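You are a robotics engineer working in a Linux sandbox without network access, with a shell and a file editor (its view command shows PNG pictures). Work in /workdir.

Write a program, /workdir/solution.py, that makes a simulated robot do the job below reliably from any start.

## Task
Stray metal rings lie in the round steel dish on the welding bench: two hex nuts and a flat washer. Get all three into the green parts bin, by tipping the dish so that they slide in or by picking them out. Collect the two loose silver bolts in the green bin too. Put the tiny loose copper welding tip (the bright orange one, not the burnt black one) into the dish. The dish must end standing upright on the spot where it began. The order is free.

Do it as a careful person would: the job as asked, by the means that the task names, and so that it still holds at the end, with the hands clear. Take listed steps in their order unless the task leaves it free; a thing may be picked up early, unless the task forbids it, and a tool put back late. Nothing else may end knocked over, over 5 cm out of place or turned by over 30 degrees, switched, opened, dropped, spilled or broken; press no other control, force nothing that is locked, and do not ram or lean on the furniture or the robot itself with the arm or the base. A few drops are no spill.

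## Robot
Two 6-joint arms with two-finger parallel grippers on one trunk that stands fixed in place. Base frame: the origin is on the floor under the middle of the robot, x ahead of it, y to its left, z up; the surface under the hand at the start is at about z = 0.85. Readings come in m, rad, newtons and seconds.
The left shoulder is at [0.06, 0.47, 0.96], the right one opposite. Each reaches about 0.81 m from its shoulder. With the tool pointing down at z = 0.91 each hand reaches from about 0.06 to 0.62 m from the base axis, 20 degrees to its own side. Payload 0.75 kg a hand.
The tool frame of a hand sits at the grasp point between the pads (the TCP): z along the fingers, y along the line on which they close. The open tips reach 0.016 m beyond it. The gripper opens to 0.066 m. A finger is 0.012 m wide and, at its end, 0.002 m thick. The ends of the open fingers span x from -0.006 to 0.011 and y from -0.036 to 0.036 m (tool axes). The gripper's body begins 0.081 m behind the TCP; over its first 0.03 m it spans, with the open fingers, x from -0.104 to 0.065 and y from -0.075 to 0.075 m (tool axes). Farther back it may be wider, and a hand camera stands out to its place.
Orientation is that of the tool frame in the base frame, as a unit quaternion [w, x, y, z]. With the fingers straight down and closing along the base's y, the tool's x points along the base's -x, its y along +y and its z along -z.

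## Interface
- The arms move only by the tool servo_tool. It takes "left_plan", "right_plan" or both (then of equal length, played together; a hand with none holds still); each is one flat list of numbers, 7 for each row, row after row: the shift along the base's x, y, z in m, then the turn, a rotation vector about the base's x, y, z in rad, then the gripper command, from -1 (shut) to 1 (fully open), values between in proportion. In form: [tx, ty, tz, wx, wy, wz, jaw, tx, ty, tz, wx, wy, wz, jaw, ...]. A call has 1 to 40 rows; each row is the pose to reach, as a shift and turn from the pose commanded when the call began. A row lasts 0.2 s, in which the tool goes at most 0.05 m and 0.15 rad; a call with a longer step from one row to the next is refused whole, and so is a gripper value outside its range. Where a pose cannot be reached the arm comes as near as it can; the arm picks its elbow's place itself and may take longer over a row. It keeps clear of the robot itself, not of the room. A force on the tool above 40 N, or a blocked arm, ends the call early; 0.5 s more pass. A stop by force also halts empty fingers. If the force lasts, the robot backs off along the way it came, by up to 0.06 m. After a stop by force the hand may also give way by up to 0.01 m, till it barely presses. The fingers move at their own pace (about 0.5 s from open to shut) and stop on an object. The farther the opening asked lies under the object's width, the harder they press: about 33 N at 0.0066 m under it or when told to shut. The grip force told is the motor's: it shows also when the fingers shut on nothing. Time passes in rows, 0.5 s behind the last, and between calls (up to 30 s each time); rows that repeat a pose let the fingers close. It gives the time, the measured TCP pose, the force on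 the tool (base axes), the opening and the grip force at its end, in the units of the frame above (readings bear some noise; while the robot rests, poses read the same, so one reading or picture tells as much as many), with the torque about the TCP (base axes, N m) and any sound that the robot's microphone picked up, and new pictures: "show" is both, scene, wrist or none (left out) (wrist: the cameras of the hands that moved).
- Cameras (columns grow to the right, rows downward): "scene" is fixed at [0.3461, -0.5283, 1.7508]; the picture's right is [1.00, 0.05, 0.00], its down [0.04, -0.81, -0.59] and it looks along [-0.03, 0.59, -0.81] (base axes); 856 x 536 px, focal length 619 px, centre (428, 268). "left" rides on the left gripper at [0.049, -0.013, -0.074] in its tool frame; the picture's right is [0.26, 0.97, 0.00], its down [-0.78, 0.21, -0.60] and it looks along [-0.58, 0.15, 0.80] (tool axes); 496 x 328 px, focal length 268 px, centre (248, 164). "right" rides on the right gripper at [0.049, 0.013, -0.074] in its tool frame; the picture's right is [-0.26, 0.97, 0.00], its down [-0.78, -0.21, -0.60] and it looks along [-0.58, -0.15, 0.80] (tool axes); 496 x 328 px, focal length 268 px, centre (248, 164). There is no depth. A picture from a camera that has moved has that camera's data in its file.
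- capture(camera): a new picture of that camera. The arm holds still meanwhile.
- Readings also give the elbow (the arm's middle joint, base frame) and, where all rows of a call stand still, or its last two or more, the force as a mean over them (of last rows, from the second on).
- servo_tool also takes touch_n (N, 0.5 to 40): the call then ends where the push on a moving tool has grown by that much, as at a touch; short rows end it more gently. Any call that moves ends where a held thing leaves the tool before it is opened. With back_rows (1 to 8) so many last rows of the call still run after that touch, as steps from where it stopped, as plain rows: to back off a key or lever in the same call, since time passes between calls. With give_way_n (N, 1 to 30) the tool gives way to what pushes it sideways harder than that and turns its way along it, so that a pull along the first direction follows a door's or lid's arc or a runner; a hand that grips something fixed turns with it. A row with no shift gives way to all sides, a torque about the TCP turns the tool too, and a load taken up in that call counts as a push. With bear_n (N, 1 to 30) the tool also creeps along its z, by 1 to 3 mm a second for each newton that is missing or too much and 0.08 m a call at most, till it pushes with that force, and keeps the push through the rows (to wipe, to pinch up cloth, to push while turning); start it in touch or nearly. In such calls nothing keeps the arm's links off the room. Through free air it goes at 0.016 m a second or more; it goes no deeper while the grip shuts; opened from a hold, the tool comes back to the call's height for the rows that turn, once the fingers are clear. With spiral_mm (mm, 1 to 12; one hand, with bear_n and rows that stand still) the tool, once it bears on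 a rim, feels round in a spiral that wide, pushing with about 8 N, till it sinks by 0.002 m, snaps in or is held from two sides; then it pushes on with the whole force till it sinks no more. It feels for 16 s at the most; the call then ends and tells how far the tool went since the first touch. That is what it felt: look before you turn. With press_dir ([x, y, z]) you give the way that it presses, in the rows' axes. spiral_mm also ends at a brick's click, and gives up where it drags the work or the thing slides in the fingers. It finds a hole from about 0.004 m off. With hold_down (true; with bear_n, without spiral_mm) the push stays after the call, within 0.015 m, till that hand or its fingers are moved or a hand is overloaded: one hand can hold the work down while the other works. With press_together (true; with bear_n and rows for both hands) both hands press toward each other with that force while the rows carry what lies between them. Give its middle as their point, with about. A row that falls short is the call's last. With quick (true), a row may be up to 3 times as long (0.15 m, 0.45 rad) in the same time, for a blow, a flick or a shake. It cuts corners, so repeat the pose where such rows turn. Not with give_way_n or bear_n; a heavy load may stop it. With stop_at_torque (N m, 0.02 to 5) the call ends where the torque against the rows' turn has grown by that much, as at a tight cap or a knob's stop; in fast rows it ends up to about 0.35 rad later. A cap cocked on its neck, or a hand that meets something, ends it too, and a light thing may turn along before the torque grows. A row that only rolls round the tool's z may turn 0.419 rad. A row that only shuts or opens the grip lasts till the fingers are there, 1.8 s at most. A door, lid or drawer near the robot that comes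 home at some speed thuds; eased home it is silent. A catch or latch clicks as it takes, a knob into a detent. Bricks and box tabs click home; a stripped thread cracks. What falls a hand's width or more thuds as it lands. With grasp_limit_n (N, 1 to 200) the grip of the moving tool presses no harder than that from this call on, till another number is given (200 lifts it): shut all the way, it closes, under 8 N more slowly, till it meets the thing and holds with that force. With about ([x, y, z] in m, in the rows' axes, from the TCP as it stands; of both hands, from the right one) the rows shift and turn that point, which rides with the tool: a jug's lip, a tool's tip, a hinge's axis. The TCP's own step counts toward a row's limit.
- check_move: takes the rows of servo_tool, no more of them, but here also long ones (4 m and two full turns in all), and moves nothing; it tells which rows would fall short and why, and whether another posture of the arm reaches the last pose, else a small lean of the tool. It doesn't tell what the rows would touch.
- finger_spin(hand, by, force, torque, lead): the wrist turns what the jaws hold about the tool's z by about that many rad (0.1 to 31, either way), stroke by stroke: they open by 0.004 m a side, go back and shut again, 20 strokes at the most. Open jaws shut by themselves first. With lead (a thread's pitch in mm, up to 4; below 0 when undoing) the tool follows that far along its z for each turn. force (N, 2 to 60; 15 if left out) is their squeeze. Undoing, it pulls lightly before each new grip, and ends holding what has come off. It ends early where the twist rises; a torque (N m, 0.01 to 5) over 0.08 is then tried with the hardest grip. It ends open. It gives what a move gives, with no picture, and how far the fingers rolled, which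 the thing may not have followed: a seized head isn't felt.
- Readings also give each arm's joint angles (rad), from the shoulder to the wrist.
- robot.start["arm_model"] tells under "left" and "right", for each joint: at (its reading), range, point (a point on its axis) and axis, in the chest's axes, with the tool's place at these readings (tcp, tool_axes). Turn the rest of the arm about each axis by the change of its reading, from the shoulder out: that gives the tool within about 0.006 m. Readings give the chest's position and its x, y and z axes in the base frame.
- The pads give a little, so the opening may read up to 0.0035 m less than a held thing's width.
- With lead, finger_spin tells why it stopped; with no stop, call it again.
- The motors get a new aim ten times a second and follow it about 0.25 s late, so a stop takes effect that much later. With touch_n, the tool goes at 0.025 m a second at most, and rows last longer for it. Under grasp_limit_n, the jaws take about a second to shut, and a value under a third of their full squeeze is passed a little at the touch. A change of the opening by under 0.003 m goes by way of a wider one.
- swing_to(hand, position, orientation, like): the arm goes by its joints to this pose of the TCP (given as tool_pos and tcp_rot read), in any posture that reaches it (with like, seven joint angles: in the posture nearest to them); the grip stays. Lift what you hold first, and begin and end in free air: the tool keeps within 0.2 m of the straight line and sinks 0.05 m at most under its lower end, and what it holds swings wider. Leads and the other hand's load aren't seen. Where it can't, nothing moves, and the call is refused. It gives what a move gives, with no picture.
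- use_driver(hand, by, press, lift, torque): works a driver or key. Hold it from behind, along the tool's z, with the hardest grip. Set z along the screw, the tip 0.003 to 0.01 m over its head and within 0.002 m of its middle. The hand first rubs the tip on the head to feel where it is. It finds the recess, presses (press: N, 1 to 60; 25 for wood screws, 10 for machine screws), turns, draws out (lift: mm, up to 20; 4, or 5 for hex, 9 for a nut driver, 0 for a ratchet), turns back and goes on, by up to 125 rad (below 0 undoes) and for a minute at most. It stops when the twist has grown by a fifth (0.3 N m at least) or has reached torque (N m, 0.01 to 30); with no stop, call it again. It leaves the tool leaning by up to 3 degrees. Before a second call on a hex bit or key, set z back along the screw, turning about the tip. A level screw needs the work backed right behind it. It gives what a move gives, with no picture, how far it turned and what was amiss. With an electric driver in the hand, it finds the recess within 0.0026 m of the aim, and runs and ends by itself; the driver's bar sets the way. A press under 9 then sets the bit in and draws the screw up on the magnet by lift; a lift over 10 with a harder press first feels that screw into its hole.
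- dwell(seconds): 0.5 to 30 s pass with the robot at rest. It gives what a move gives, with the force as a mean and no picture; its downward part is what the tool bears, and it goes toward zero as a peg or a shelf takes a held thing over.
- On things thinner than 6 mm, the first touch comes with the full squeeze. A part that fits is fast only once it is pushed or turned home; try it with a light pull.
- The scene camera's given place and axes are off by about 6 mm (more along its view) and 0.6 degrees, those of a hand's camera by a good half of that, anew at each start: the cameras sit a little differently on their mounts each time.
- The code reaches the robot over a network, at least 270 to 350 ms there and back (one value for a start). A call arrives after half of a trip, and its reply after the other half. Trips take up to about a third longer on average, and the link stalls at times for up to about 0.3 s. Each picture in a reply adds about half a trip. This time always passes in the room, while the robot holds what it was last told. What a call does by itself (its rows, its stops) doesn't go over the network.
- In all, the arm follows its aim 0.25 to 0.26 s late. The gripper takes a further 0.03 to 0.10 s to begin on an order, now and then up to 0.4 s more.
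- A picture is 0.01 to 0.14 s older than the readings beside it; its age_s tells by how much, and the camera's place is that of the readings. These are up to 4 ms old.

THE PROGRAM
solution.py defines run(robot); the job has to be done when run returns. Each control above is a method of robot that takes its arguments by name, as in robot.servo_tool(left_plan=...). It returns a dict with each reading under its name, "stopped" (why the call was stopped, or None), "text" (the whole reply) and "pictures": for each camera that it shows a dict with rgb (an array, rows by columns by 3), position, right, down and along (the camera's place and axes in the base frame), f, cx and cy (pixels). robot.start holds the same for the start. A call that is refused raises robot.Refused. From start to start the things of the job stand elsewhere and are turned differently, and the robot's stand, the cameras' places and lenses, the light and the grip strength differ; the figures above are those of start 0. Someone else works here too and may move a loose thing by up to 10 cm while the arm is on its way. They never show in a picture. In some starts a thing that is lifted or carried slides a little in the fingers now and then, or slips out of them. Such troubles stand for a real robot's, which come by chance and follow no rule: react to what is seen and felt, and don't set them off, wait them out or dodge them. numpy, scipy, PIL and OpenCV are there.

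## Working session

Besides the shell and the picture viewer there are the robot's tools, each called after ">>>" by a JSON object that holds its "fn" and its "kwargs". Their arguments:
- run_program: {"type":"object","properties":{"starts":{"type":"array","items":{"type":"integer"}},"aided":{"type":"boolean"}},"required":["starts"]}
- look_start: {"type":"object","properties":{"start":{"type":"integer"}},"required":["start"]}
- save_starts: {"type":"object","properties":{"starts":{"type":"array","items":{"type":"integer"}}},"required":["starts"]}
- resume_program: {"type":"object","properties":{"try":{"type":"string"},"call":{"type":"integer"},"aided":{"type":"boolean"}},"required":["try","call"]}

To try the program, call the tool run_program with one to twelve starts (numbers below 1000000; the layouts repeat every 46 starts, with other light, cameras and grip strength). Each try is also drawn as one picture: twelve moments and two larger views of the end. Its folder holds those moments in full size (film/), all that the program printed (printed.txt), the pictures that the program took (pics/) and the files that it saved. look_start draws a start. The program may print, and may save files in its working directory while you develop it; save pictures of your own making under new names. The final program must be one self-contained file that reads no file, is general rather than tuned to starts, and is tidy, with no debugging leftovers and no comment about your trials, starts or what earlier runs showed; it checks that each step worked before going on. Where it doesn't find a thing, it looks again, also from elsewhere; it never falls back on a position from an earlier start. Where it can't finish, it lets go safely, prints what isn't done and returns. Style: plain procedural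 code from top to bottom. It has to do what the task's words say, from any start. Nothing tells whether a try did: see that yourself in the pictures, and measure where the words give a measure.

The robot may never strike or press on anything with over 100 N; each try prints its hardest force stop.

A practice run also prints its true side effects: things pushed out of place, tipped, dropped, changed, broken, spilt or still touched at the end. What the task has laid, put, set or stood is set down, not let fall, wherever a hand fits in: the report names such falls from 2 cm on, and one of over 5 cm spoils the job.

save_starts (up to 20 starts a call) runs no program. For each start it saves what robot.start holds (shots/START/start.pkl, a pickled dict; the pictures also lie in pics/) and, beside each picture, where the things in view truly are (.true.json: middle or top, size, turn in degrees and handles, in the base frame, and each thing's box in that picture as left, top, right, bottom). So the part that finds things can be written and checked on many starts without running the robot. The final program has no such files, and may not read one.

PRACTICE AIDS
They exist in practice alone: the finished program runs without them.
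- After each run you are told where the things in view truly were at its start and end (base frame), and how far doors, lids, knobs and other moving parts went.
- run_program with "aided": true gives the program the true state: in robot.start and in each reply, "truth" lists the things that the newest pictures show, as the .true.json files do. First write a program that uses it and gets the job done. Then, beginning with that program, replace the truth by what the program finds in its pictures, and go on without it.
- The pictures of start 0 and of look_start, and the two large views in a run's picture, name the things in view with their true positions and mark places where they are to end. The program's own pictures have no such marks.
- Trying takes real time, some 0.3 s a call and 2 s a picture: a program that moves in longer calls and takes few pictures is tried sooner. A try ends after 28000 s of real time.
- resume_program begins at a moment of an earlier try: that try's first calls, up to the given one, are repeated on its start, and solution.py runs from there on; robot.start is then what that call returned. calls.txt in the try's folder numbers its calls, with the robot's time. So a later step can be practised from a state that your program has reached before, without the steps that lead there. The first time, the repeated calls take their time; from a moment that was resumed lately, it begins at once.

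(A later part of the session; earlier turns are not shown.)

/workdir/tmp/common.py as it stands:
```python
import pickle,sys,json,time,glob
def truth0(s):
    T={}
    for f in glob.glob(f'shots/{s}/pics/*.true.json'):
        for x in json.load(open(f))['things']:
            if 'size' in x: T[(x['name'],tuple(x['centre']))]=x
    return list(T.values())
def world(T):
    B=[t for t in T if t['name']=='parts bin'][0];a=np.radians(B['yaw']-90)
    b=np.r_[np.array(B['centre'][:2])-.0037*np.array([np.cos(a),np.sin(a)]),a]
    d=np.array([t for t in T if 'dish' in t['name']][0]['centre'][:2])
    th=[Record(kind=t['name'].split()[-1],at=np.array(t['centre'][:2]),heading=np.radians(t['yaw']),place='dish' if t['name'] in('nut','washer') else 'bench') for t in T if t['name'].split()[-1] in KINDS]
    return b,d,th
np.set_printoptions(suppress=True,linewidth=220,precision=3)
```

```bash
cd /workdir; cat src/p4.py src/p5.py
```

```text
# ---------------------------------------------------------------- planning

def spine(thing):
    """The two ends of the thing's middle line, a bolt's head first."""
    size = KINDS[thing.kind]
    return thing.at + np.outer([-0.5, 0.5], (size.long - size.wide) * direction(thing.heading))


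def map_cells(points):
    cells = ((np.asarray(points)[..., :2] - MAP_CORNER) * 1000).astype(np.int32)
    return np.clip(cells, 0, MAP_SIZE - 1)


def obstacles(job):
    """All that is known to stand on the bench, as lines with a height and a width."""
    strokes = []
    if job.bin is not None:
        walls = from_bin(job.bin, bin_walls())
        strokes += [(BIN_FLOOR, 2 * BIN_FOOT[1], from_bin(job.bin, [(-0.04, 0, 0), (0.04, 0, 0)]))]
        strokes += [(wall[2, 2] - BENCH + 0.003, 0.014, wall[2:]) for wall in walls[:4]]
        strokes += [(BIN_HEIGHT + 0.003, 0.014, wall[1:3]) for wall in walls[5:]]
        strokes += [(BIN_HEIGHT, 0.014, from_bin(job.bin, [(-BIN_LIP, y, 0) for y in (-BIN_NOTCH, BIN_NOTCH)]))]
    if job.dish is not None:
        rim = job.dish + (DISH_RIM[0] - 0.001) * direction(np.radians(np.arange(0, 360, 5)))
        strokes += [(DISH_FLOOR[1], 2 * DISH_RIM[0], [job.dish] * 2), (DISH_RIM[1] + 0.002, 0.014, rim)]
    for thing in job.things:
        size, floor = KINDS[thing.kind], FLOORS[thing.place]
        strokes += [(floor + size.high, size.wide + 0.002, spine(thing))]
        if thing.kind == "bolt":
            strokes += [(floor + BOLT_HEAD, BOLT_HEAD, spine(thing)[[0, 0]])]
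    return sorted(strokes, key=lambda stroke: stroke[0])


def height_map(job, margins=(0.0, 0.004, 0.012)):
    """Height above the bench per square mm, in layers with these margins round things."""
    layers = np.full((len(margins), *MAP_SIZE[::-1]), BIN_HEIGHT, np.float32)
    for layer, margin in zip(layers, margins):
        if job.bin is not None and job.dish is not None:
            cv2.rectangle(layer, *map_cells(FREE).tolist(), 0, -1)
        for height, width, line in obstacles(job):
            cv2.polylines(layer, [map_cells(line)], True, height, round(1000 * (width + 2 * margin)))
    return np.dstack(layers)


def hand_points(gap, load):
    """Points along all edges of the hand and of what it holds, in the tool frame."""
    hulls = finger_hulls(gap) + [corners(np.subtract(low, 0.003), np.add(high, 0.003)) for low, high in HAND_BOXES]
    hulls += [load.hull] if load else []
    edges = [(hull[i], hull[i + bit]) for hull in hulls for i in range(8) for bit in (1, 2, 4) if not i & bit]
    return np.unique(np.vstack([np.linspace(a, b, int(length(b - a) / 0.013) + 2) for a, b in edges]), axis=0)


def dipping(heights, spots):
    """For each set of spots, how deep it dips into each layer of the height map."""
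    cells = map_cells(spots)
    return (heights[cells[..., 1], cells[..., 0]] + BENCH - spots[..., 2:]).max(axis=1)


def sinking(heights, arm, position, axes, points):
    """For each pose, how deep hand and forearm would dip into each layer of the height map."""
    wrist, elbow = position - arm.hand * axes[..., 2], elbow_place(arm, inverse(arm, position, axes))
    return dipping(heights, np.concatenate([position[:, None] + points @ np.swapaxes(axes, 1, 2),
                                            np.linspace(wrist, elbow, 24, axis=1) - 0.04 * UP], axis=1))


def strain(joints):
    """How far the joints pass their range, or fold the hand's housing against the forearm."""
    bend, roll = joints[..., 4], joints[..., 5]
    folded = -0.885 * np.sin(bend) * np.cos(roll) - 0.466 * np.cos(bend) - 0.85
    return np.abs(joints - np.clip(joints, *JOINT_RANGE)).sum(axis=-1) + np.maximum(folded, 0)


def pose_cost(heights, arm, position, axes, points):
    """Under FAULT for a pose that can be reached, and left upward, without touching anything."""
    joints = inverse(arm, position, axes)
    fault = strain(joints) / 10 + length(forward(arm, joints)[0] - position)
    dip = sinking(heights, arm, position, axes, points)
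    for lift in (0.06, 0.11, 0.16):
        raised = np.maximum(position, [-np.inf, -np.inf, BENCH + 0.02 + lift])
        above = inverse(arm, raised, axes)
        reached = forward(arm, above)[0]
        bent = (length(reached - raised) > 0.001) & (fault < 0.01)
        dip[bent] = np.maximum(dip[bent], sinking(heights, arm, reached[bent], axes[bent], points))
        fault += strain(above) / 10
    fault += np.maximum(dip[:, 0] - 0.001, 0)
    tight = np.tanh(np.maximum(dip[:, 1:], 0) / 0.01) @ [0.15, 0.04]
    return FAULT * (fault > 1e-6) + 30 * fault + tight + 0.01 * joints[:, 3] ** 2 + 0.003 * joints[:, 5] ** 2


def search(cost, low, high, effort=1):
    """The values within these bounds of the least cost, by ever finer random trials, and that cost."""
    dice = np.random.default_rng(0)
    trials = dice.uniform(low, high, (1500 * effort, len(low)))
    costs = cost(trials)
    for kept, spread in zip(np.geomspace(60 * effort, 5, 5 * effort), np.geomspace(0.1, 0.01, 5 * effort)):
        best = np.argsort(costs)[:round(kept)]
        steps = dice.normal(size=(300, len(low))) * spread * np.minimum(np.subtract(high, low), 2)
        fresh = np.clip(dice.choice(trials[best], 300) + steps, low, high)
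        trials, costs = np.vstack([trials[best], fresh]), np.r_[costs[best], cost(fresh)]
    return trials[costs.argmin()], costs.min()


def attitude(angles):
    """Tool axes from a yaw, a lean about the closing line and a tilt of that line."""
    return turn("z", angles[..., 0]) @ turn("x", angles[..., 2]) @ turn("y", angles[..., 1]) @ DOWN


def staleness(arm, position, axes):
    """How much each pose is like those that the arm has tried since the last success."""
    joints = inverse(arm, position, axes)
    return sum(np.exp(-length((joints - other) * [2, 1, 1, 1.5, 1.5, 0.5])) for other in arm.tried)


def pinch_pose(thing, values, gap):
    """The pose with the fingers on the floor on both sides of the thing, from an attitude and a shift along it."""
    axes, spot = attitude(values), thing.at + values[..., 3:] * direction(thing.heading)
    ends = np.vstack([finger[:4] for finger in finger_hulls(gap)])
    middle = FINGERTIPS - np.multiply.outer(np.tanh(3 * axes[..., 2, 0]), [0.003, 0, 0])
    middle = (axes @ middle[..., None])[..., 0] - axes[..., 2] * KINDS[thing.kind].high / 2
    height = BENCH + FLOORS[thing.place] - (axes[..., 2, :] @ ends.T).min(axis=-1, keepdims=True)
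    return np.concatenate([spot - middle[..., :2], height], axis=-1), axes


def pinch_cost(heights, arm, thing, values, gap):
    position, axes = pinch_pose(thing, values, gap)
    return np.maximum(*(pose_cost(heights, arm, position - back * axes[..., 2], axes, hand_points(gap, None))
                        for back in (0, STAND_OFF)))


def plan_pinch(heights, arm, thing, opening, endwise, skew_limit):
    size = KINDS[thing.kind]
    sizes = np.array([size.wide, size.long, size.high] if endwise else [size.long, size.wide, size.high])
    tilt, shank = 0.6 * size.high / opening, sizes[0] - size.wide

    def cost(trials):
        position, axes = pinch_pose(thing, trials, opening)
        skew = np.arcsin(np.abs(axes[:, :2, 1] @ direction(thing.heading + endwise * np.pi / 2))) / skew_limit
        return (pinch_cost(heights, arm, thing, trials, opening) + trials ** 2 @ [0, 0.4, 4, 1.3 / size.long ** 2]
                + np.where(skew < 1, 0.2 * skew ** 2 + 0.3 * skew ** 4, FAULT + skew)
                + 0.1 * staleness(arm, position, axes))

    values, least = search(cost, [-np.pi, -1.0, -tilt, -0.15 * shank], [np.pi, 0.9, tilt, 0.35 * shank])
    position, axes = pinch_pose(thing, values, sizes[1])
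    middle = np.r_[thing.at, BENCH + FLOORS[thing.place] + size.high / 2] - position
    hull = (middle + corners(-sizes / 2, sizes / 2) @ turn("z", values[0]).T) @ axes
    return Record(arm=arm, kind=thing.kind, values=values, opening=opening, span=sizes[1], hull=hull, cost=least)


def plan_grasp(heights, arm, thing):
    """That arm's best grasp of the thing."""
    best = plan_pinch(heights, arm, thing, *PINCHES[thing.kind][0])
    for penalty, pinch in zip((0.25, 0.4), PINCHES[thing.kind][1:]):
        if best.cost > penalty + 0.1:
            grasp = plan_pinch(heights, arm, thing, *pinch)
            best = min(best, changed(grasp, cost=grasp.cost + penalty), key=lambda option: option.cost)
    return best


def plan_release(job, heights, grasp, place, taker=None):
    """The best pose to set the load down in that place; on the bench, where the taker can get it."""
    arm, points = grasp.arm, hand_points(grasp.span + RELEASE_PLAY, grasp)
    low, high = {"bin": (job.bin[:2] - 0.08, job.bin[:2] + 0.08), "dish": (job.dish - 0.025, job.dish + 0.025),
                 "bench": ((job.edge + 0.04 + KINDS[grasp.kind].long / 2, -0.3), (0.55, 0.3))}[place]
    most_fall, effort = (0.11, 3) if place == "bin" else (0.03, 1)

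    def resting(trials):
        axes = attitude(trials)
        position = np.c_[trials[:, 3:], np.full(len(trials), BENCH)] - axes @ grasp.hull.mean(axis=0)
        lift = sinking(heights, arm, position, axes, points)[:, 0]
        return position + np.outer(lift, UP), axes, lift - FLOORS[place] - KINDS[grasp.kind].high / 2

    def cost(trials):
        position, axes, fall = resting(trials)
        spots = trials[:, 3:]
        total = pose_cost(heights, arm, position, axes, points) + 0.1 * staleness(arm, position, axes)
        total += 8 * fall + 200 * fall ** 2 + FAULT * (fall > most_fall)
        if place == "bin":
            return total + 50 * np.maximum(bin_distance(job, spots) + 0.025, 0) + 0.1 * (1 + axes[:, 2, 2])
        if place == "dish":
            return total + 3 * length(spots - job.dish) + 0.1 * (1 + axes[:, 2, 2])
        others = [bin_distance(job, spots), length(spots - job.dish) - 0.03]
        others += [length(spots - thing.at) + 0.03 for thing in job.things]
        far = np.maximum(length(spots - (taker or arm).shoulder[:2]) - 0.52, 0)
        return total + 6 * np.maximum(0.1 - np.min(others, axis=0), 0) + 10 * far ** 2

    best, least = search(cost, np.r_[-np.pi, -0.9, -0.9, low], np.r_[np.pi, 0.8, 0.9, high], effort)
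    position, axes, fall = resting(best[None])
    return Record(place=place, at=best[3:], position=position[0], axes=axes[0], fall=fall[0], cost=least, angles=best[:3])


def plan_transfer(job, thing):
    """The best grasp of the thing and where to take it: to its goal, or to the bench for a better grasp."""
    heights, goal = height_map(job), KINDS[thing.kind].goal
    grasps = [plan_grasp(heights, arm, thing) for arm in job.arms if length(thing.at - arm.shoulder[:2]) < 0.82]
    grasps = [grasp for grasp in grasps if grasp.cost < FAULT]
    options, detour = [], RELAY_COST * 2 ** job.relays
    for grasp in grasps:
        release = plan_release(job, heights, grasp, goal)
        options.append((grasp.cost + release.cost + 0.03 * grasp.arm.parked, grasp, release))
    for grasp, taker in product(grasps, job.arms):
        if min(option[0] for option in options) > grasp.cost + detour:
            release = plan_release(job, heights, grasp, "bench", taker)
            onward = plan_grasp(heights, taker, laid(grasp, release))
            cost = grasp.cost + release.cost + onward.cost + plan_release(job, heights, onward, goal).cost
            options.append((cost + detour, grasp, release))
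    options = [option for option in options if option[0] < FAULT]
    if not options:
        raise Setback(f"no hand can take the {thing.kind} from where it lies to the {goal}")
    return min(options, key=lambda option: option[0])[1:]


def laid(grasp, release):
    """The held thing as it will lie after the release."""
    along = release.axes @ max(grasp.hull[[4, 2]] - grasp.hull[0], key=length)
    return Record(kind=grasp.kind, at=release.at, heading=np.arctan2(along[1], along[0]), place=release.place, score=1)


def plan_view(heights, arm, point, distance):
    """The arm's best pose to show the point from about that far."""
    points = hand_points(OPEN, None)

    def pose(trials):
        axes = attitude(trials)
        return point - axes @ arm.mount.origin - axes @ SIGHT * trials[..., 3:], axes

    def cost(trials):
        position, axes = pose(trials)
        sight = axes @ SIGHT
        total = pose_cost(heights, arm, position, axes, points)
        total += FAULT * (sinking(heights, arm, position, axes, points)[:, 2] > -0.025)
        total += (dipping(heights, point - np.linspace(0.03 * sight, 0.2 * sight, 20, axis=1)) > 0) @ [0.5, 0, 0.3]
        total += 2 * np.log(trials[:, 3] / distance) ** 2 + (np.arctan2(length(sight[:, :2]), -sight[:, 2]) - 0.45) ** 2
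        total += 3 * np.maximum(0.2 - position[:, 0], 0) + 0.1 * (1 + axes[:, 2, 2])
        return total + 0.5 * staleness(arm, position, axes)

    best, least = search(cost, [-np.pi, -0.75, -0.6, 0.8 * distance], [np.pi, 0.75, 0.6, 2.5 * distance])
    return Record(arm=arm, pose=pose(best), cost=least + 0.03 * arm.parked)


# ---------------------------------------------------------------- moving

def send(job, arm, aims, **options):
    """Command these joint aims in turn, in rows as long as the robot allows."""
    steps = [arm.aim]
    for aim in aims:
        positions, axes = forward(arm, np.linspace(steps[-1], aim, 21))
        turns = Rotation.from_matrix(axes[1:] @ np.swapaxes(axes[:-1], 1, 2)).magnitude()
        rows = 20 * max(length(np.diff(positions, axis=0)).max() / 0.04, turns.max() / 0.14)
        steps += list(np.linspace(steps[-1], aim, int(rows) + 2)[1:])
    for first in range(1, len(steps), 21):
        part = np.array(steps[first:first + 21])
        position, axes = forward(arm, arm.aim)
        positions, all_axes = forward(arm, part)
        plan = np.c_[positions - position, Rotation.from_matrix(all_axes @ axes.T).as_rotvec(),
                     np.full(len(part), 2 * arm.gap / OPEN - 1)]
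        try:
            job.reply = job.robot.servo_tool(**{arm.name + "_plan": plan.ravel().tolist()}, **options)
        except job.robot.Refused as refusal:
            raise Setback(f"a move was refused: {refusal}") from refusal
        arm.aim = part[-1]
        if job.reply["stopped"] or "out of reach" in job.reply["text"]:
            arm.aim = read_joints(job.reply, arm)
            raise Setback(job.reply["stopped"] or f"the {arm.name} arm fell short")


def move(job, arm, path):
    """Go through these joint angles, leading each joint by what weight and friction will take."""
    aims = []
    for before, joints in zip([true_joints(job, arm), *path], path):
        arm.rising = np.where(np.abs(joints - before) > 0.003, joints > before, arm.rising)
        position, axes = forward(arm, joints)
        lead = FRICTION_LEAD[arm.rising, range(6)]
        lead[1] += SHOULDER_LEAD[arm.rising[1]] * length((position - 0.12 * axes[:, 2] - arm.shoulder)[:2])
        aims.append(joints - arm.offset + lead)
    send(job, arm, aims + aims[-1:])
    note('   move', arm.name, len(path), 'miss', ((tool_pose(job, arm)[0] - position)*1e3).round(1), 'lag', ((arm.aim - read_joints(job.reply, arm))*1e3).round(), arm.rising, job.reply[arm.name+'_wrist_force'], job.reply[arm.name+'_finger_gap']) #DEV
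    if arm.load and not holding(job, arm):
        raise Setback(f"the {arm.load.kind} slipped out")
    if length(tool_pose(job, arm)[0] - position) > 0.025:
        raise Setback(f"the {arm.name} arm is held back")


def anchor(job, arm):
    """Command the present aim outright, since rows only shift it and a stop resets it."""
    position, axes = forward(arm, arm.aim)
    with suppress(job.robot.Refused):
        job.reply = job.robot.swing_to(hand=arm.name, position=position.tolist(),
                                       orientation=np.roll(Rotation.from_matrix(axes).as_quat(), 1).tolist(),
                                       like=job.reply[arm.name + "_joint angles"])


def holding(job, arm):
    return finger_gap(job, arm) > 0.001


def grip(job, arm, gap):
    arm.gap = min(gap, OPEN)
    send(job, arm, [arm.aim] * 3)


def line(arm, start, end, axes):
    """Joint angles along a straight way, the last at its end."""
    positions = np.linspace(start, end, int(length(end - start) / 0.02) + 2)[1:]
    return np.clip(inverse(arm, positions, axes), *(JOINT_RANGE + [[-0.03], [0.03]]))


def creep(job, arm, shift):
    """Shift the tool a little without turning shoulder or elbow back, where friction would swallow it."""
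    positions, axes = forward(arm, true_joints(job, arm) + 0.001 * np.eye(7, 6, -1))
    turns = Rotation.from_matrix(axes[1:] @ axes[0].T).as_rotvec()
    effects = np.c_[positions[1:] - positions[0], 0.05 * turns].T / 0.001
    bias = (2 * arm.rising - 1) * [0, 0.08, 0.08, 0, 0, 0]
    step = lsq_linear(effects, np.r_[shift, 0, 0, 0], (bias - 0.08, bias + 0.08), method="bvls").x
    send(job, arm, [arm.aim + step] * 2)


def touch_down(job, arm, position, axes, depth, firmness):
    """Feel down to the pose, or up to that much deeper; keep that share of the push; return the height over it."""
    move(job, arm, line(arm, position + 0.031 * UP, position + 0.01 * UP, axes))
    miss, pressed, free_aim = tool_pose(job, arm)[0] - position, 0, arm.aim
    for _ in range(16):
        step, before = np.clip(miss[2] / 2, 0.002, 0.006), miss
        creep(job, arm, np.r_[-miss[:2] * (pressed == 0), -step])
        miss = tool_pose(job, arm)[0] - position
        shortfall = miss[2] - before[2] + step
        pressed, free_aim = (pressed + shortfall, free_aim) if shortfall > 0.4 * step else (0, arm.aim)
        enough = np.interp(job.reply[arm.name + "_wrist_force"][2], [3, 12, 25], [0.005, 0.0025, -0.006])
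        note('   creep', (miss*1e3).round(1), round(pressed*1e3, 1), job.reply[arm.name+'_wrist_force']) #DEV
        if miss[2] < -depth or pressed > max(enough + np.clip(2 * miss[2], 0, 0.007), 0.001):
            break
    note('TOUCH', depth, (miss*1e3).round(1), round(pressed*1e3, 1), 'rot', np.degrees(Rotation.from_matrix(axes.T @ tool_pose(job, arm)[1]).as_rotvec()).round(1)) #DEV
    send(job, arm, [free_aim + firmness * (arm.aim - free_aim)])
    return miss[2]


def cross(job, arm, position, axes, gap):
    """Rise clear of everything, even if it has been shifted, cross to over the pose, and return the way down."""
    heights, points = height_map(job, [0.11]), hand_points(gap, arm.load)
    start, start_axes = tool_pose(job, arm)
    for top in BENCH + np.arange(0.06, 0.33, 0.015):
        up = line(arm, start, np.maximum(start, [-1, -1, top]), start_axes)
        down = line(arm, position, np.maximum(position, [-1, -1, top]), axes)[::-1]
        across = forward(arm, np.linspace(up[-1], down[0], 60))
        if sinking(heights, arm, *across, points).max() < -0.018:
            break
    arm.parked = False
    note('travel', arm.name, position.round(3), 'top', round(top, 3), 't', job.reply['time']) #DEV
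    if top > start[2]:
        move(job, arm, up)
    anchor(job, arm)
    arm.gap = gap
    move(job, arm, down[:1])
    return [*down[1:], inverse(arm, position, axes)] if top > position[2] else []


def make_way(job, arm=None):
    """Park every arm but this one."""
    for other in job.arms:
        if other is not arm and not other.parked:
            cross(job, other, other.shoulder + PARK, DOWN, other.gap)
            other.parked = True


def reach(job, arm, position, axes, gap):
    """Bring the hand to the pose from above."""
    make_way(job, arm)
    arm.tried.append(inverse(arm, position, axes))
    way_down = cross(job, arm, position, axes, gap)
    if way_down:
        check_bin(job)
        anchor(job, arm)
        move(job, arm, way_down)


def look(job, arm=None):
    """A new view from that hand, or from the scene camera."""
    if arm:
        send(job, arm, [arm.aim], show="wrist")
    else:
        job.reply = {**job.reply, **job.robot.capture(camera="scene")}
    return current_view(job, arm)


def check_bin(job):
    """If the bin's outline is no longer where it was, find the bin anew and break off."""
    if job.bin is None:
        return
    view = look(job)
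    misses = np.abs(sample(green_distance(view), project(view, from_bin(job.bin, bin_outline(view, job.bin)))))
    note('BINCHECK', len(misses), (misses > 6).sum()) #DEV
    if (misses > 6).sum() > 8 + len(misses) / 4:
        found = find_bin(look_at(job))
        job.bin = job.bin if found is None else found
        raise Setback("the bin has been moved")


def look_at(job, spot=None, distance=NEAR, height=0.01, arms=None):
    """A new view of that spot from the hand that sees it best; with no spot, from the scene camera."""
    if spot is None:
        make_way(job)
        return look(job)
    heights, point = height_map(job), np.r_[spot, BENCH + height]
    plan = min((plan_view(heights, arm, point, distance) for arm in arms or job.arms), key=lambda each: each.cost)
    note('VIEW', plan.arm.name, spot, distance, round(plan.cost, 2)) #DEV
    if plan.cost >= FAULT:
        raise Setback("no hand can look there")
    reach(job, plan.arm, *plan.pose, OPEN)
    return look(job, plan.arm)
```

```bash
cd /workdir; cat src/p6.py; cat tmp/dev.sh; cat tmp/rec.py
```

```text
# ---------------------------------------------------------------- keeping track of things

def same(thing, other):
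    return thing.kind == other.kind and apart(thing, other) < 0.013


def without(job, thing):
    return changed(job, things=[other for other in job.things if not same(other, thing)])


def at_goal(thing):
    return thing.place == KINDS[thing.kind].goal


def astray(things, kind):
    """Those things of that kind that are not at their goal, the surest first."""
    return sorted((thing for thing in things if thing.kind == kind and not at_goal(thing)),
                  key=lambda thing: -thing.score)


def notice(job, view):
    """Bring the places of dish, bin and loose things up to date, and return the things in view."""
    dish = find_dish(view)
    if dish is not None and (0 if view.arm else 0.02) < length(dish - job.dish) < 0.12:
        job.dish = dish
    pose = None if view.arm else find_bin(view)
    if pose is not None and length(pose[:2] - job.bin[:2]) > 0.01:
        job.bin = pose
    walls = height_map(changed(job, things=[]))
    seen = [thing for thing in find_things(job, view, walls)
            if thing.score > KINDS[thing.kind].sure or any(same(thing, old) for old in job.things)]

    def outdated(old):
        plain = length(middle_of(old) - view.origin) < 1.3 * NEAR and in_sight(view, walls, middle_of(old))
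        return any(same(thing, old) for thing in seen) or (plain and not at_goal(old))

    job.things = seen + [old for old in job.things if not outdated(old)]
    note('SEEN', view.arm and view.arm.name, 'dish', dish, '; '.join(f"{t.kind} {t.place} {t.at.round(3)} {t.score:.2f}" for t in seen)) #DEV
    return seen


def survey(job, spot=None, distance=NEAR):
    """The things that a look at that spot shows; none if the look fails."""
    try:
        return notice(job, look_at(job, spot, distance))
    except Setback as setback:
        print("No view:", setback); note('SETBACK', setback)
        return []


def find_vessel(job, finder, name):
    """Look from the scene camera, then from the hands, until the finder sees the bin or the dish."""
    for spot in (None, None, *SWEEP):
        with suppress(Setback):
            found = finder(look_at(job, spot, FAR, BIN_HEIGHT))
            if found is not None:
                return found
    raise Setback(f"the {name} is nowhere to be seen")


def calibrate(job, tolerance):
    """Find bin, dish and bench, and by the bin the errors of the scene camera and of all joint readings."""
    job.bin = find_vessel(job, find_bin, "green bin")
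    job.dish = find_vessel(job, find_dish, "dish")
    views = [look_at(job, job.bin[:2], FAR, BIN_HEIGHT / 2, [arm]) for arm in job.arms for _ in range(4)]
    scene = look_at(job)
    fits = [fit_calibration(job, [scene, *views], job.bin + [0, 0, flip]) for flip in (0, np.pi)]
    miss, values = min(fits, key=lambda fit: fit[0])
    note('calib', [round(float(f[0]), 2) for f in fits], values[:3], np.degrees(values[9:]).round(1)) #DEV
    if miss > tolerance:
        raise Setback("the views of the bin do not agree")
    job.bin, job.scene_error, job.arms[0].offset, job.arms[1].offset = np.split(values, [3, 9, 15])
    views = [located(scene, job.scene_error)] + [located(view, view.arm.offset) for view in views]
    job.edge = find_bench_edge(views)
    note('EDGE', job.edge) #DEV
    for view in views:
        notice(job, view)
    survey(job, job.dish)
    job.home = job.dish


def hunt(job, kind, spots, distance):
    """Inspect what seems to be astray, and these spots while any is missing, until a hand sees one."""
    spots = list(spots)
    for _ in range(len(spots) + 8):
        leads = astray(job.things, kind)
        if not leads and (job.placed[kind] >= KINDS[kind].count or not spots):
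            break
        spot = leads[0].at if leads else spots.pop(0)
        for thing in astray(survey(job, spot, NEAR if leads else distance), kind):
            if length(thing.at - spot) < 0.06:
                return thing
        if leads:
            job.things = without(job, leads[0]).things
    return None


def recount(job, kind):
    """Look into the goal for things of that kind that have got lost on the way there."""
    for _ in range(3):
        if job.placed[kind] < KINDS[kind].count and job.trails[kind]:
            seen = survey(job, job.dish if KINDS[kind].goal == "dish" else job.bin[:2])
            count = sum(thing.kind == kind and at_goal(thing) and thing.score > KINDS[kind].sure for thing in seen)
            job.placed[kind] = max(job.placed[kind], count)


def locate(job, kind):
    """A fresh close measure of a thing of that kind that is not at its goal, or None."""
    likely = job.trails[kind][:3] + [job.dish] * 2 * (kind in RING_EDGES)
    round_bin = from_bin(job.bin, corners((-0.13, -0.11, 0), (0.13, 0.11, 0))[::2])[:, :2]
    thing = hunt(job, kind, likely * 2, NEAR) or hunt(job, kind, round_bin, 1.3 * NEAR)
    if thing is None:
        recount(job, kind)
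    return thing or hunt(job, kind, SWEEP, 1.3 * NEAR)


# ---------------------------------------------------------------- the job

def take_aim(job, thing, grasp, floor_error=0.0):
    """Measure the thing anew from where the hand is, and tell whether it was seen."""
    view = look(job, grasp.arm)
    known, seen = job.things, astray(notice(job, changed(view, origin=view.origin - floor_error * UP)), thing.kind)
    matches = [new for new in seen if same(new, thing)]
    if matches:
        thing.at = matches[0].at
    elif any(not any(same(new, old) for old in known) for new in seen):
        raise Setback(f"the {thing.kind} has been moved")
    return bool(matches)


def close_in(job, thing, grasp, confirmed):
    """Bring the open fingers near the thing, and make sure that a second look has confirmed its place."""
    arm, (position, axes) = grasp.arm, pinch_pose(thing, grasp.values, grasp.opening)
    reach(job, arm, position - STAND_OFF * axes[:, 2], axes, grasp.opening)
    for closer in (True, False):
        confirmed |= take_aim(job, thing, grasp)
        if pinch_cost(height_map(without(job, thing)), arm, thing, grasp.values[None], grasp.opening)[0] > FAULT + 0.5:
            raise Setback(f"the {thing.kind} needs another grasp")
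        if closer:
            position, _ = pinch_pose(thing, grasp.values, grasp.opening)
            move(job, arm, line(arm, tool_pose(job, arm)[0], position - STAND_OFF / 2 * axes[:, 2], axes))
    if not confirmed:
        raise Setback(f"the {thing.kind} is not seen where it was")


def pick(job, thing, grasp):
    """Set the fingers down, once more if the thing is not seen between them, and pinch it."""
    arm, (position, axes) = grasp.arm, pinch_pose(thing, grasp.values, grasp.opening)
    for _ in range(3):
        height = touch_down(job, arm, position, axes, 0.012, 0.9 if thing.kind == "washer" else 0.4)
        if height > 0.008:
            raise Setback(f"the fingers do not get down to the {thing.kind}")
        _b = thing.at #DEV
        _s = take_aim(job, thing, grasp, min(height + 0.001, 0.001))
        position, _ = pinch_pose(thing, grasp.values, grasp.opening)
        aside = (position - tool_pose(job, arm)[0]) @ np.cross(axes[:, 1], UP)
        note('AIM', thing.kind, _s, np.degrees(grasp.values[1]).round(), round(height*1e3, 1), round(aside*1e3, 1), ((thing.at-_b)*1e3).round(1)) #DEV
        if abs(aside) < 0.12 * max(KINDS[thing.kind].long, 0.025):
            break
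    for _ in range(3):
        with suppress(Setback):
            grip(job, arm, 0)
            break
    note('GAP', thing.kind, finger_gap(job, arm)) #DEV
    if not KINDS[thing.kind].wide - 0.004 < finger_gap(job, arm) < grasp.span + 0.003:
        grip(job, arm, grasp.opening)
        raise Setback(f"the fingers missed the {thing.kind}")
    arm.load = grasp


def put(job, arm, release):
    """Carry the load to the release and let it go there."""
    if release.cost >= FAULT:
        raise Setback(f"this hand finds no room to set the {arm.load.kind} down")
    reach(job, arm, release.position + 0.03 * UP, release.axes, 0)
    if touch_down(job, arm, release.position, release.axes, 0, 0) > 0.012:
        raise Setback(f"the {arm.load.kind} cannot be set down in the {release.place}")
    thing = laid(arm.load, release)
    job.things.append(thing)
    job.placed[thing.kind] += at_goal(thing)
    job.relays = 0 if at_goal(thing) else job.relays + 1
    let_go(job, arm)


def let_go(job, arm):
    arm.load, gap = None, finger_gap(job, arm) + RELEASE_PLAY
    for _ in range(3):
        with suppress(Setback):
            grip(job, arm, gap)
            break


def transfer(job, thing):
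    """Take the thing to its goal, or a stage toward it; leave a trail where it may have got lost."""
    trails = job.trails[thing.kind]
    trails.insert(0, thing.at)
    try:
        grasp, release = plan_transfer(without(job, thing), thing)
        note('PLAN', thing.kind, thing.at, grasp.arm.name, np.degrees(grasp.values[:3]).round(), round(grasp.values[3], 3), grasp.opening, round(grasp.cost, 2), release.place, release.at, np.degrees(release.angles).round(), round(release.fall, 3), round(release.cost, 2)) #DEV
        close_in(job, thing, grasp, any(length(thing.at - earlier) < 0.008 for earlier in trails[1:]))
        pick(job, thing, grasp)
    finally:
        job.things = without(job, thing).things
    for place in (None, KINDS[thing.kind].goal, "bench", "bench"):
        try:
            put(job, grasp.arm, plan_release(job, height_map(job), grasp, place) if place else release)
            trails.pop(0)
            return
        except Setback as setback:
            print("Carrying was broken off:", setback); note('SETBACK', setback)
            if not holding(job, grasp.arm):
                break
    trails[0] = tool_pose(job, grasp.arm)[0][:2]
    let_go(job, grasp.arm)


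def clear(job, kind):
    """Bring all things of that kind to their goal; tell whether any was tackled."""
    tackled, placed = False, None
    for _ in range(10):
        if placed != job.placed[kind]:
            placed = job.placed[kind]
            for arm in job.arms:
                arm.tried.clear()
        thing = locate(job, kind)
        if thing is None:
            break
        tackled = True
        try:
            transfer(job, thing)
            survey(job)
        except Setback as setback:
            print("Trying again:", setback); note('SETBACK', setback)
    return tackled


def work(job):
    for tolerance in (1.3, 1.7, 2.5):
        with suppress(Setback):
            calibrate(job, tolerance)
            break
    else:
        raise Setback("the bin and the dish could not be measured")
    for _ in range(3):
        if not any([clear(job, kind) for kind in KINDS]):
            break
        job.placed["tip"], job.trails["tip"] = 0, job.trails["tip"] + [job.dish]
        recount(job, "tip")
    note('HOME', job.home, job.dish) #DEV
    if length(job.dish - job.home) > 0.02:
        print("Not done: the dish no longer stands where it began.")
    make_way(job)


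def run(robot):
    start = robot.start
    job = Record(robot=robot, reply=start, arms=[make_arm(start, name) for name in ("left", "right")],
                 gains={name: white_balance(picture) for name, picture in start["pictures"].items()},
                 scene_error=np.zeros(6), bin=None, dish=None, home=None, edge=None, things=[], relays=0,
                 placed=dict.fromkeys(KINDS, 0), trails={kind: [] for kind in KINDS})
    _JOB.append(job) #DEV
    for arm in job.arms:
        arm.mount = fit_mount(arm, [start])
    try:
        work(job)
    except Setback as setback:
        print("Stopped:", setback)
        with suppress(Setback):
            make_way(job)
    for kind, size in KINDS.items():
        if job.placed[kind] < size.count:
            print(f"Not done: {size.count - job.placed[kind]} {kind} not known to be in the {size.goal}.")
cd /workdir; cat src/p1.py src/p2.py src/p3.py src/p4.py src/p5.py src/p6.py tmp/rec.py > solution.py; python -c "import solution"

import pickle, traceback, zlib, time as _time
np.set_printoptions(suppress=True, linewidth=200, precision=4)
_LOG = []
_NOTES = []
_JOB = []
_VIEWS = []
_cv = current_view
def current_view(job, arm):
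    _VIEWS.append((len(_LOG) - 1, arm.name if arm else 'scene')); return _cv(job, arm)
def note(*a): _NOTES.append(f"[{len(_LOG)-1}] " + ' '.join(str(x) for x in a))
def _TRUTH(job, arm):
    if not arm.load: job.reply = {**job.reply, **job.robot.capture(camera=arm.name)}; current_view(job, arm)
class _Rec:
    def __init__(s, r): s.r = r; s.start = r.start; s.Refused = r.Refused; _LOG.append(('start', {}, r.start))
    def __getattr__(s, n):
        def f(**k):
            out = getattr(s.r, n)(**k); _LOG.append((n, k, out))
            extra = [x for x in out if x not in s.start and 'mean force' not in x and 'allow a turn' not in x and 'so far' not in x and x != 'taken']
            if out['stopped'] or extra: note('   !!', n, out['stopped'], [(x, out[x]) for x in extra])
            return out
        return f
_run = run
def run(robot):
    try: _run(_Rec(robot))
    except Exception: note(traceback.format_exc()); print(traceback.format_exc()[-600:])
    finally:
        pickle.dump(_LOG, open('log.pkl', 'wb')); _JOB and pickle.dump((changed(_JOB[0], robot=None), _VIEWS), open('job.pkl', 'wb')); open('notes.txt', 'w').write('\n'.join(_NOTES) + '\n')
```

```bash
cd /workdir; ls; ls shots | tr '\n' ' '; ls shots/0 shots/0/pics; cat shots/0/pics/*scene*.true.json | head -150; cat tmp/rep.py
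```

```text
bak
pics
runs
shots
solution.py
src
src_old
start0
tmp
0 1 10 11 12 13 14 15 16 17 18 19 2 20 21 22 23 24 25 26 27 28 29 3 30 31 32 33 34 35 4 5 6 7 8 9 shots/0:
pics
start.pkl

shots/0/pics:
000_left.json
000_left.png
000_left.true.json
000_right.json
000_right.png
000_right.true.json
000_scene.json
000_scene.png
000_scene.true.json
{"time_s": 0.0, "things": [{"name": "washer", "centre": [0.37, -0.159, 0.865], "size": [0.024, 0.024, 0.003], "yaw": -90.0, "tilt": 0, "foot_top_z": [0.864, 0.867], "box": [439, 404, 455, 420]}, {"name": "parts bin", "centre": [0.474, 0.058, 0.912], "size": [0.15, 0.235, 0.125], "yaw": 157.0, "tilt": 0, "foot_top_z": [0.85, 0.975], "handles": [[0.518, 0.164, 0.915]], "box": [445, 191, 586, 367]}, {"name": "nut", "centre": [0.394, -0.199, 0.868], "size": [0.019, 0.016, 0.008], "yaw": -90.0, "tilt": 0, "foot_top_z": [0.864, 0.872], "box": [457, 431, 469, 445]}, {"name": "nut", "centre": [0.346, -0.199, 0.868], "size": [0.019, 0.016, 0.008], "yaw": -90.0, "tilt": 0, "foot_top_z": [0.864, 0.872], "box": [424, 429, 436, 444]}, {"name": "bolt", "centre": [0.389, 0.299, 0.859], "size": [0.058, 0.02, 0.017], "yaw": -105.0, "tilt": 0, "foot_top_z": [0.85, 0.867], "box": [457, 178, 470, 201]}, {"name": "bolt", "centre": [0.457, 0.319, 0.859], "size": [0.058, 0.02, 0.017], "yaw": -35.0, "tilt": 0, "foot_top_z": [0.85, 0.867], "box": [482, 174, 510, 194]}, {"name": "new contact tip", "centre": [0.57, -0.234, 0.853], "size": [0.028, 0.008, 0.007], "yaw": -126.0, "tilt": 0, "foot_top_z": [0.85, 0.857], "box": [578, 461, 592, 479]}, {"name": "steel parts dish", "centre": [0.37, -0.179, 0.871], "size": [0.15, 0.146, 0.042], "yaw": -90.0, "tilt": 0, "foot_top_z": [0.85, 0.892], "box": [396, 371, 499, 470]}]}exec(''.join(open(f).read() for f in('src/p1.py','tmp/common.py')))
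import re
for d in sorted(sum((glob.glob(a) for a in sys.argv[1:] if a!='-v'),[])):
    L=pickle.load(open(d+'/log.pkl','rb'));N=open(d+'/notes.txt').read().split('\n');ev=[];ms=[];bc=[];plan=None
    for l in N:
        m=re.match(r'\[(\d+)\]\s+(.*)',l)
        if not m:
            if l: ev.append((9999,l))
            continue
        i,t=int(m[1]),re.sub(r'\s+',' ',m[2])
        if t.startswith('move'):
            v=np.fromstring(re.search(r'miss \[(.*?)\]',t)[1],sep=' ');ms.append(length(v))
            if length(v)>13: ev.append((i,t[:110]))
        if t.startswith('BINCHECK'): bc.append(list(map(int,t.split()[1:])))
        if t.startswith('PLAN'):
            plan=(i,t)
            if '-v' in sys.argv or float(t.split()[-1])>.3: ev.append(plan);plan=None
        if t.startswith('TOUCH'): touch=t
        if t.startswith('GAP'): touch+=' '+t
        if t.startswith('SETBACK'):
            if 'missed' in t or 'get down' in t: plan and ev.append(plan);t+=' | '+touch
            ev.append((i,t[:150]))
        if t.startswith('!!') and 'left the tool' not in t: ev.append((i,t[:100]))
        if t.startswith('Traceback'): ev.append((i,t))
    last={}
    for i,(n,k,r) in enumerate(L):
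        T=[t for t in r.get('truth',[]) if 'size' in t and (t['name'].split()[-1] in KINDS or t['name'].split()[-1] in('bin','dish'))]
        held=any(L[j][2].get(a+'_grip_force',0)>15 for a in('left','right') for j in(max(i-1,0),i))
        for name in {t['name'] for t in T}:
            now=[np.array(t['centre']) for t in T if t['name']==name];old=last.setdefault(name,[]);k=name.split()[-1]
            for c in now:
                if old and min(length(c-o) for o in old)<.0025: continue
                free=[j for j,o in enumerate(old) if min(length(o-x) for x in now)>=.0025]
                if len(old)<(KINDS[k].count if k in KINDS else 1) or not free: old.append(c);continue
                j=min(free,key=lambda j:length(old[j]-c))
                if k not in KINDS or (not held and length(c-old[j])>.012): ev.append((i,f"   truth {k} moved {((c-old[j])*1e3).round()} to {c}"))
                old[j]=c
    bc=np.array(bc or [[0,0]])
    print('==',d,'calls',len(L),'views',sum('VIEW' in l for l in N),'plans',sum('PLAN' in l for l in N),'miss',np.percentile(ms,[50,90,99]).round(1),'binchk min',bc[:,0].min(),'worst',bc[(bc[:,1]/(8+bc[:,0]/4)).argmax()],[l.split(']')[1][7:]+']' for l in N if 'calib' in l])
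    for i,t in sorted(ev,key=lambda e:e[0]): print(' ',i,t)
```

```bash
cd /workdir; cat tmp/show.py; cat tmp/t_rod.py; cat tmp/s_rod.py; ls runs; df -h . | tail -1
```

```text
# show.py run:idx ... : hand/scene pictures with truth (green) and detections from notes (magenta)
exec(''.join(open(f).read() for f in('src/p1.py','src/p2.py','src/p3.py','src/p4.py','tmp/common.py','tmp/data.py')))
import re
sys.path.insert(0,'tmp');from mont import mont
ims=[];C={}
for a in sys.argv[1:]:
    d,ii=a.split(':');d='runs/'+d.replace('_','_start')
    if d not in C: C[d]=load(d)
    job,V=C[d];N=open(d+'/notes.txt').read().split('\n');lo,hi=(list(map(int,ii.split('-')))*2)[:2]
    for v in V:
        if lo<=v.i<=hi and (v.arm or lo==hi):
            im=u8(v.rgb)
            for l in N:
                if l.startswith(f'[{v.i}] SEEN'):
                    print(d[5:],l[:200])
                    for k,pl,at,sc in re.findall(r'(\w+) (bench|dish|bin) \[([^\]]*)\] ([\d.]+)',l):
                        if k in KINDS:
                            p=project(v,middle_of(Record(kind=k,place=pl,at=np.fromstring(at,sep=' ')))).astype(int);cv2.drawMarker(im,tuple(p.tolist()),(255,0,255),0,7);cv2.putText(im,k[0]+sc,tuple((p+[8,-8]).tolist()),0,.4,(255,0,255))
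            if not v.arm: im=cv2.resize(im,(496,310),interpolation=cv2.INTER_AREA)
            ims.append(label(im,v.tag))
mont(ims,'tmp/v.png',3)
exec(open('tmp/t_det.py').read().split("if __name__")[0])
import os
GR=float(os.environ.get('GR',1))
match_rings=lambda *a:[]
find_dish=lambda v:None
if __name__=='__main__':
    with Pool(2) as p: out=p.map(one,sorted(sum((glob.glob(a) for a in sys.argv[1:]),[])),1)
    pickle.dump(out,open('tmp/det.pkl','wb'))
import pickle,numpy as np,cv2,sys
from mont import mont
out=pickle.load(open('tmp/det.pkl','rb'));R=sum((o[0] for o in out),[]);ims=[]
def lab(r):
    im=r['im'].copy();cv2.putText(im,f"{r['r'][0]} {r['score']:.2f} {r['dist']*100:.0f}",(1,96),0,.36,(255,60,255),1)
    if 'parts' in r: cv2.putText(im,' '.join(f'{100*x:.0f}' for x in np.atleast_1d(r['parts'])),(1,84),0,.36,(0,255,255),1)
    return im
for k in('bolt','tip'):
    for nm,f in(('near',lambda r:r['dist']<.3 and r['place']!='bin'),('far',lambda r:.3<=r['dist']<.6 and r['place']!='bin'),('scene',lambda r:r['dist']>=.6 and r['place']!='bin'),('bin',lambda r:r['place']=='bin')):
        S=[r for r in R if r['kind']==k and f(r)]
        T=sorted([r for r in S if r['r']!='false'],key=lambda r:r['score']*(r['r']=='hit'));F=sorted([r for r in S if r['r']=='false'],key=lambda r:-r['score'])
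        print(k,nm,len(T),'miss',sum(r['r']=='miss' for r in T),'wrong',sum(r['r']=='wrong' for r in T),'pct',np.percentile([r['score'] for r in T if r['r']=='hit'] or [0],[0,5,10,25,50]).round(2),'false',[round(float(r['score']),2) for r in F[:8]])
        for X,n in((T,11),(F,8)): ims+=[lab(r) for r in X[:n]]+[np.zeros((100,100,3),np.uint8)]*max(0,n-len(X))
mont(ims,'tmp/v.png',19)
003_start0
004_start6
005_start23
005_start34
005_start7
006_start34
007_start34
008_start34
009_start0
009_start14
009_start2
009_start22
009_start26
009_start7
010_start0
010_start14
010_start7
011_start1
011_start14
011_start3
011_start4
012_start10
012_start11
012_start12
012_start2
012_start5
012_start6
012_start8
012_start9
013_start13
013_start15
013_start16
013_start17
013_start18
013_start19
013_start20
013_start21
013_start22
013_start23
013_start24
013_start25
014_start15
014_start19
014_start24
014_start26
014_start27
014_start28
014_start29
014_start30
/dev/vda        252G  5.9G   76G   8% /
```

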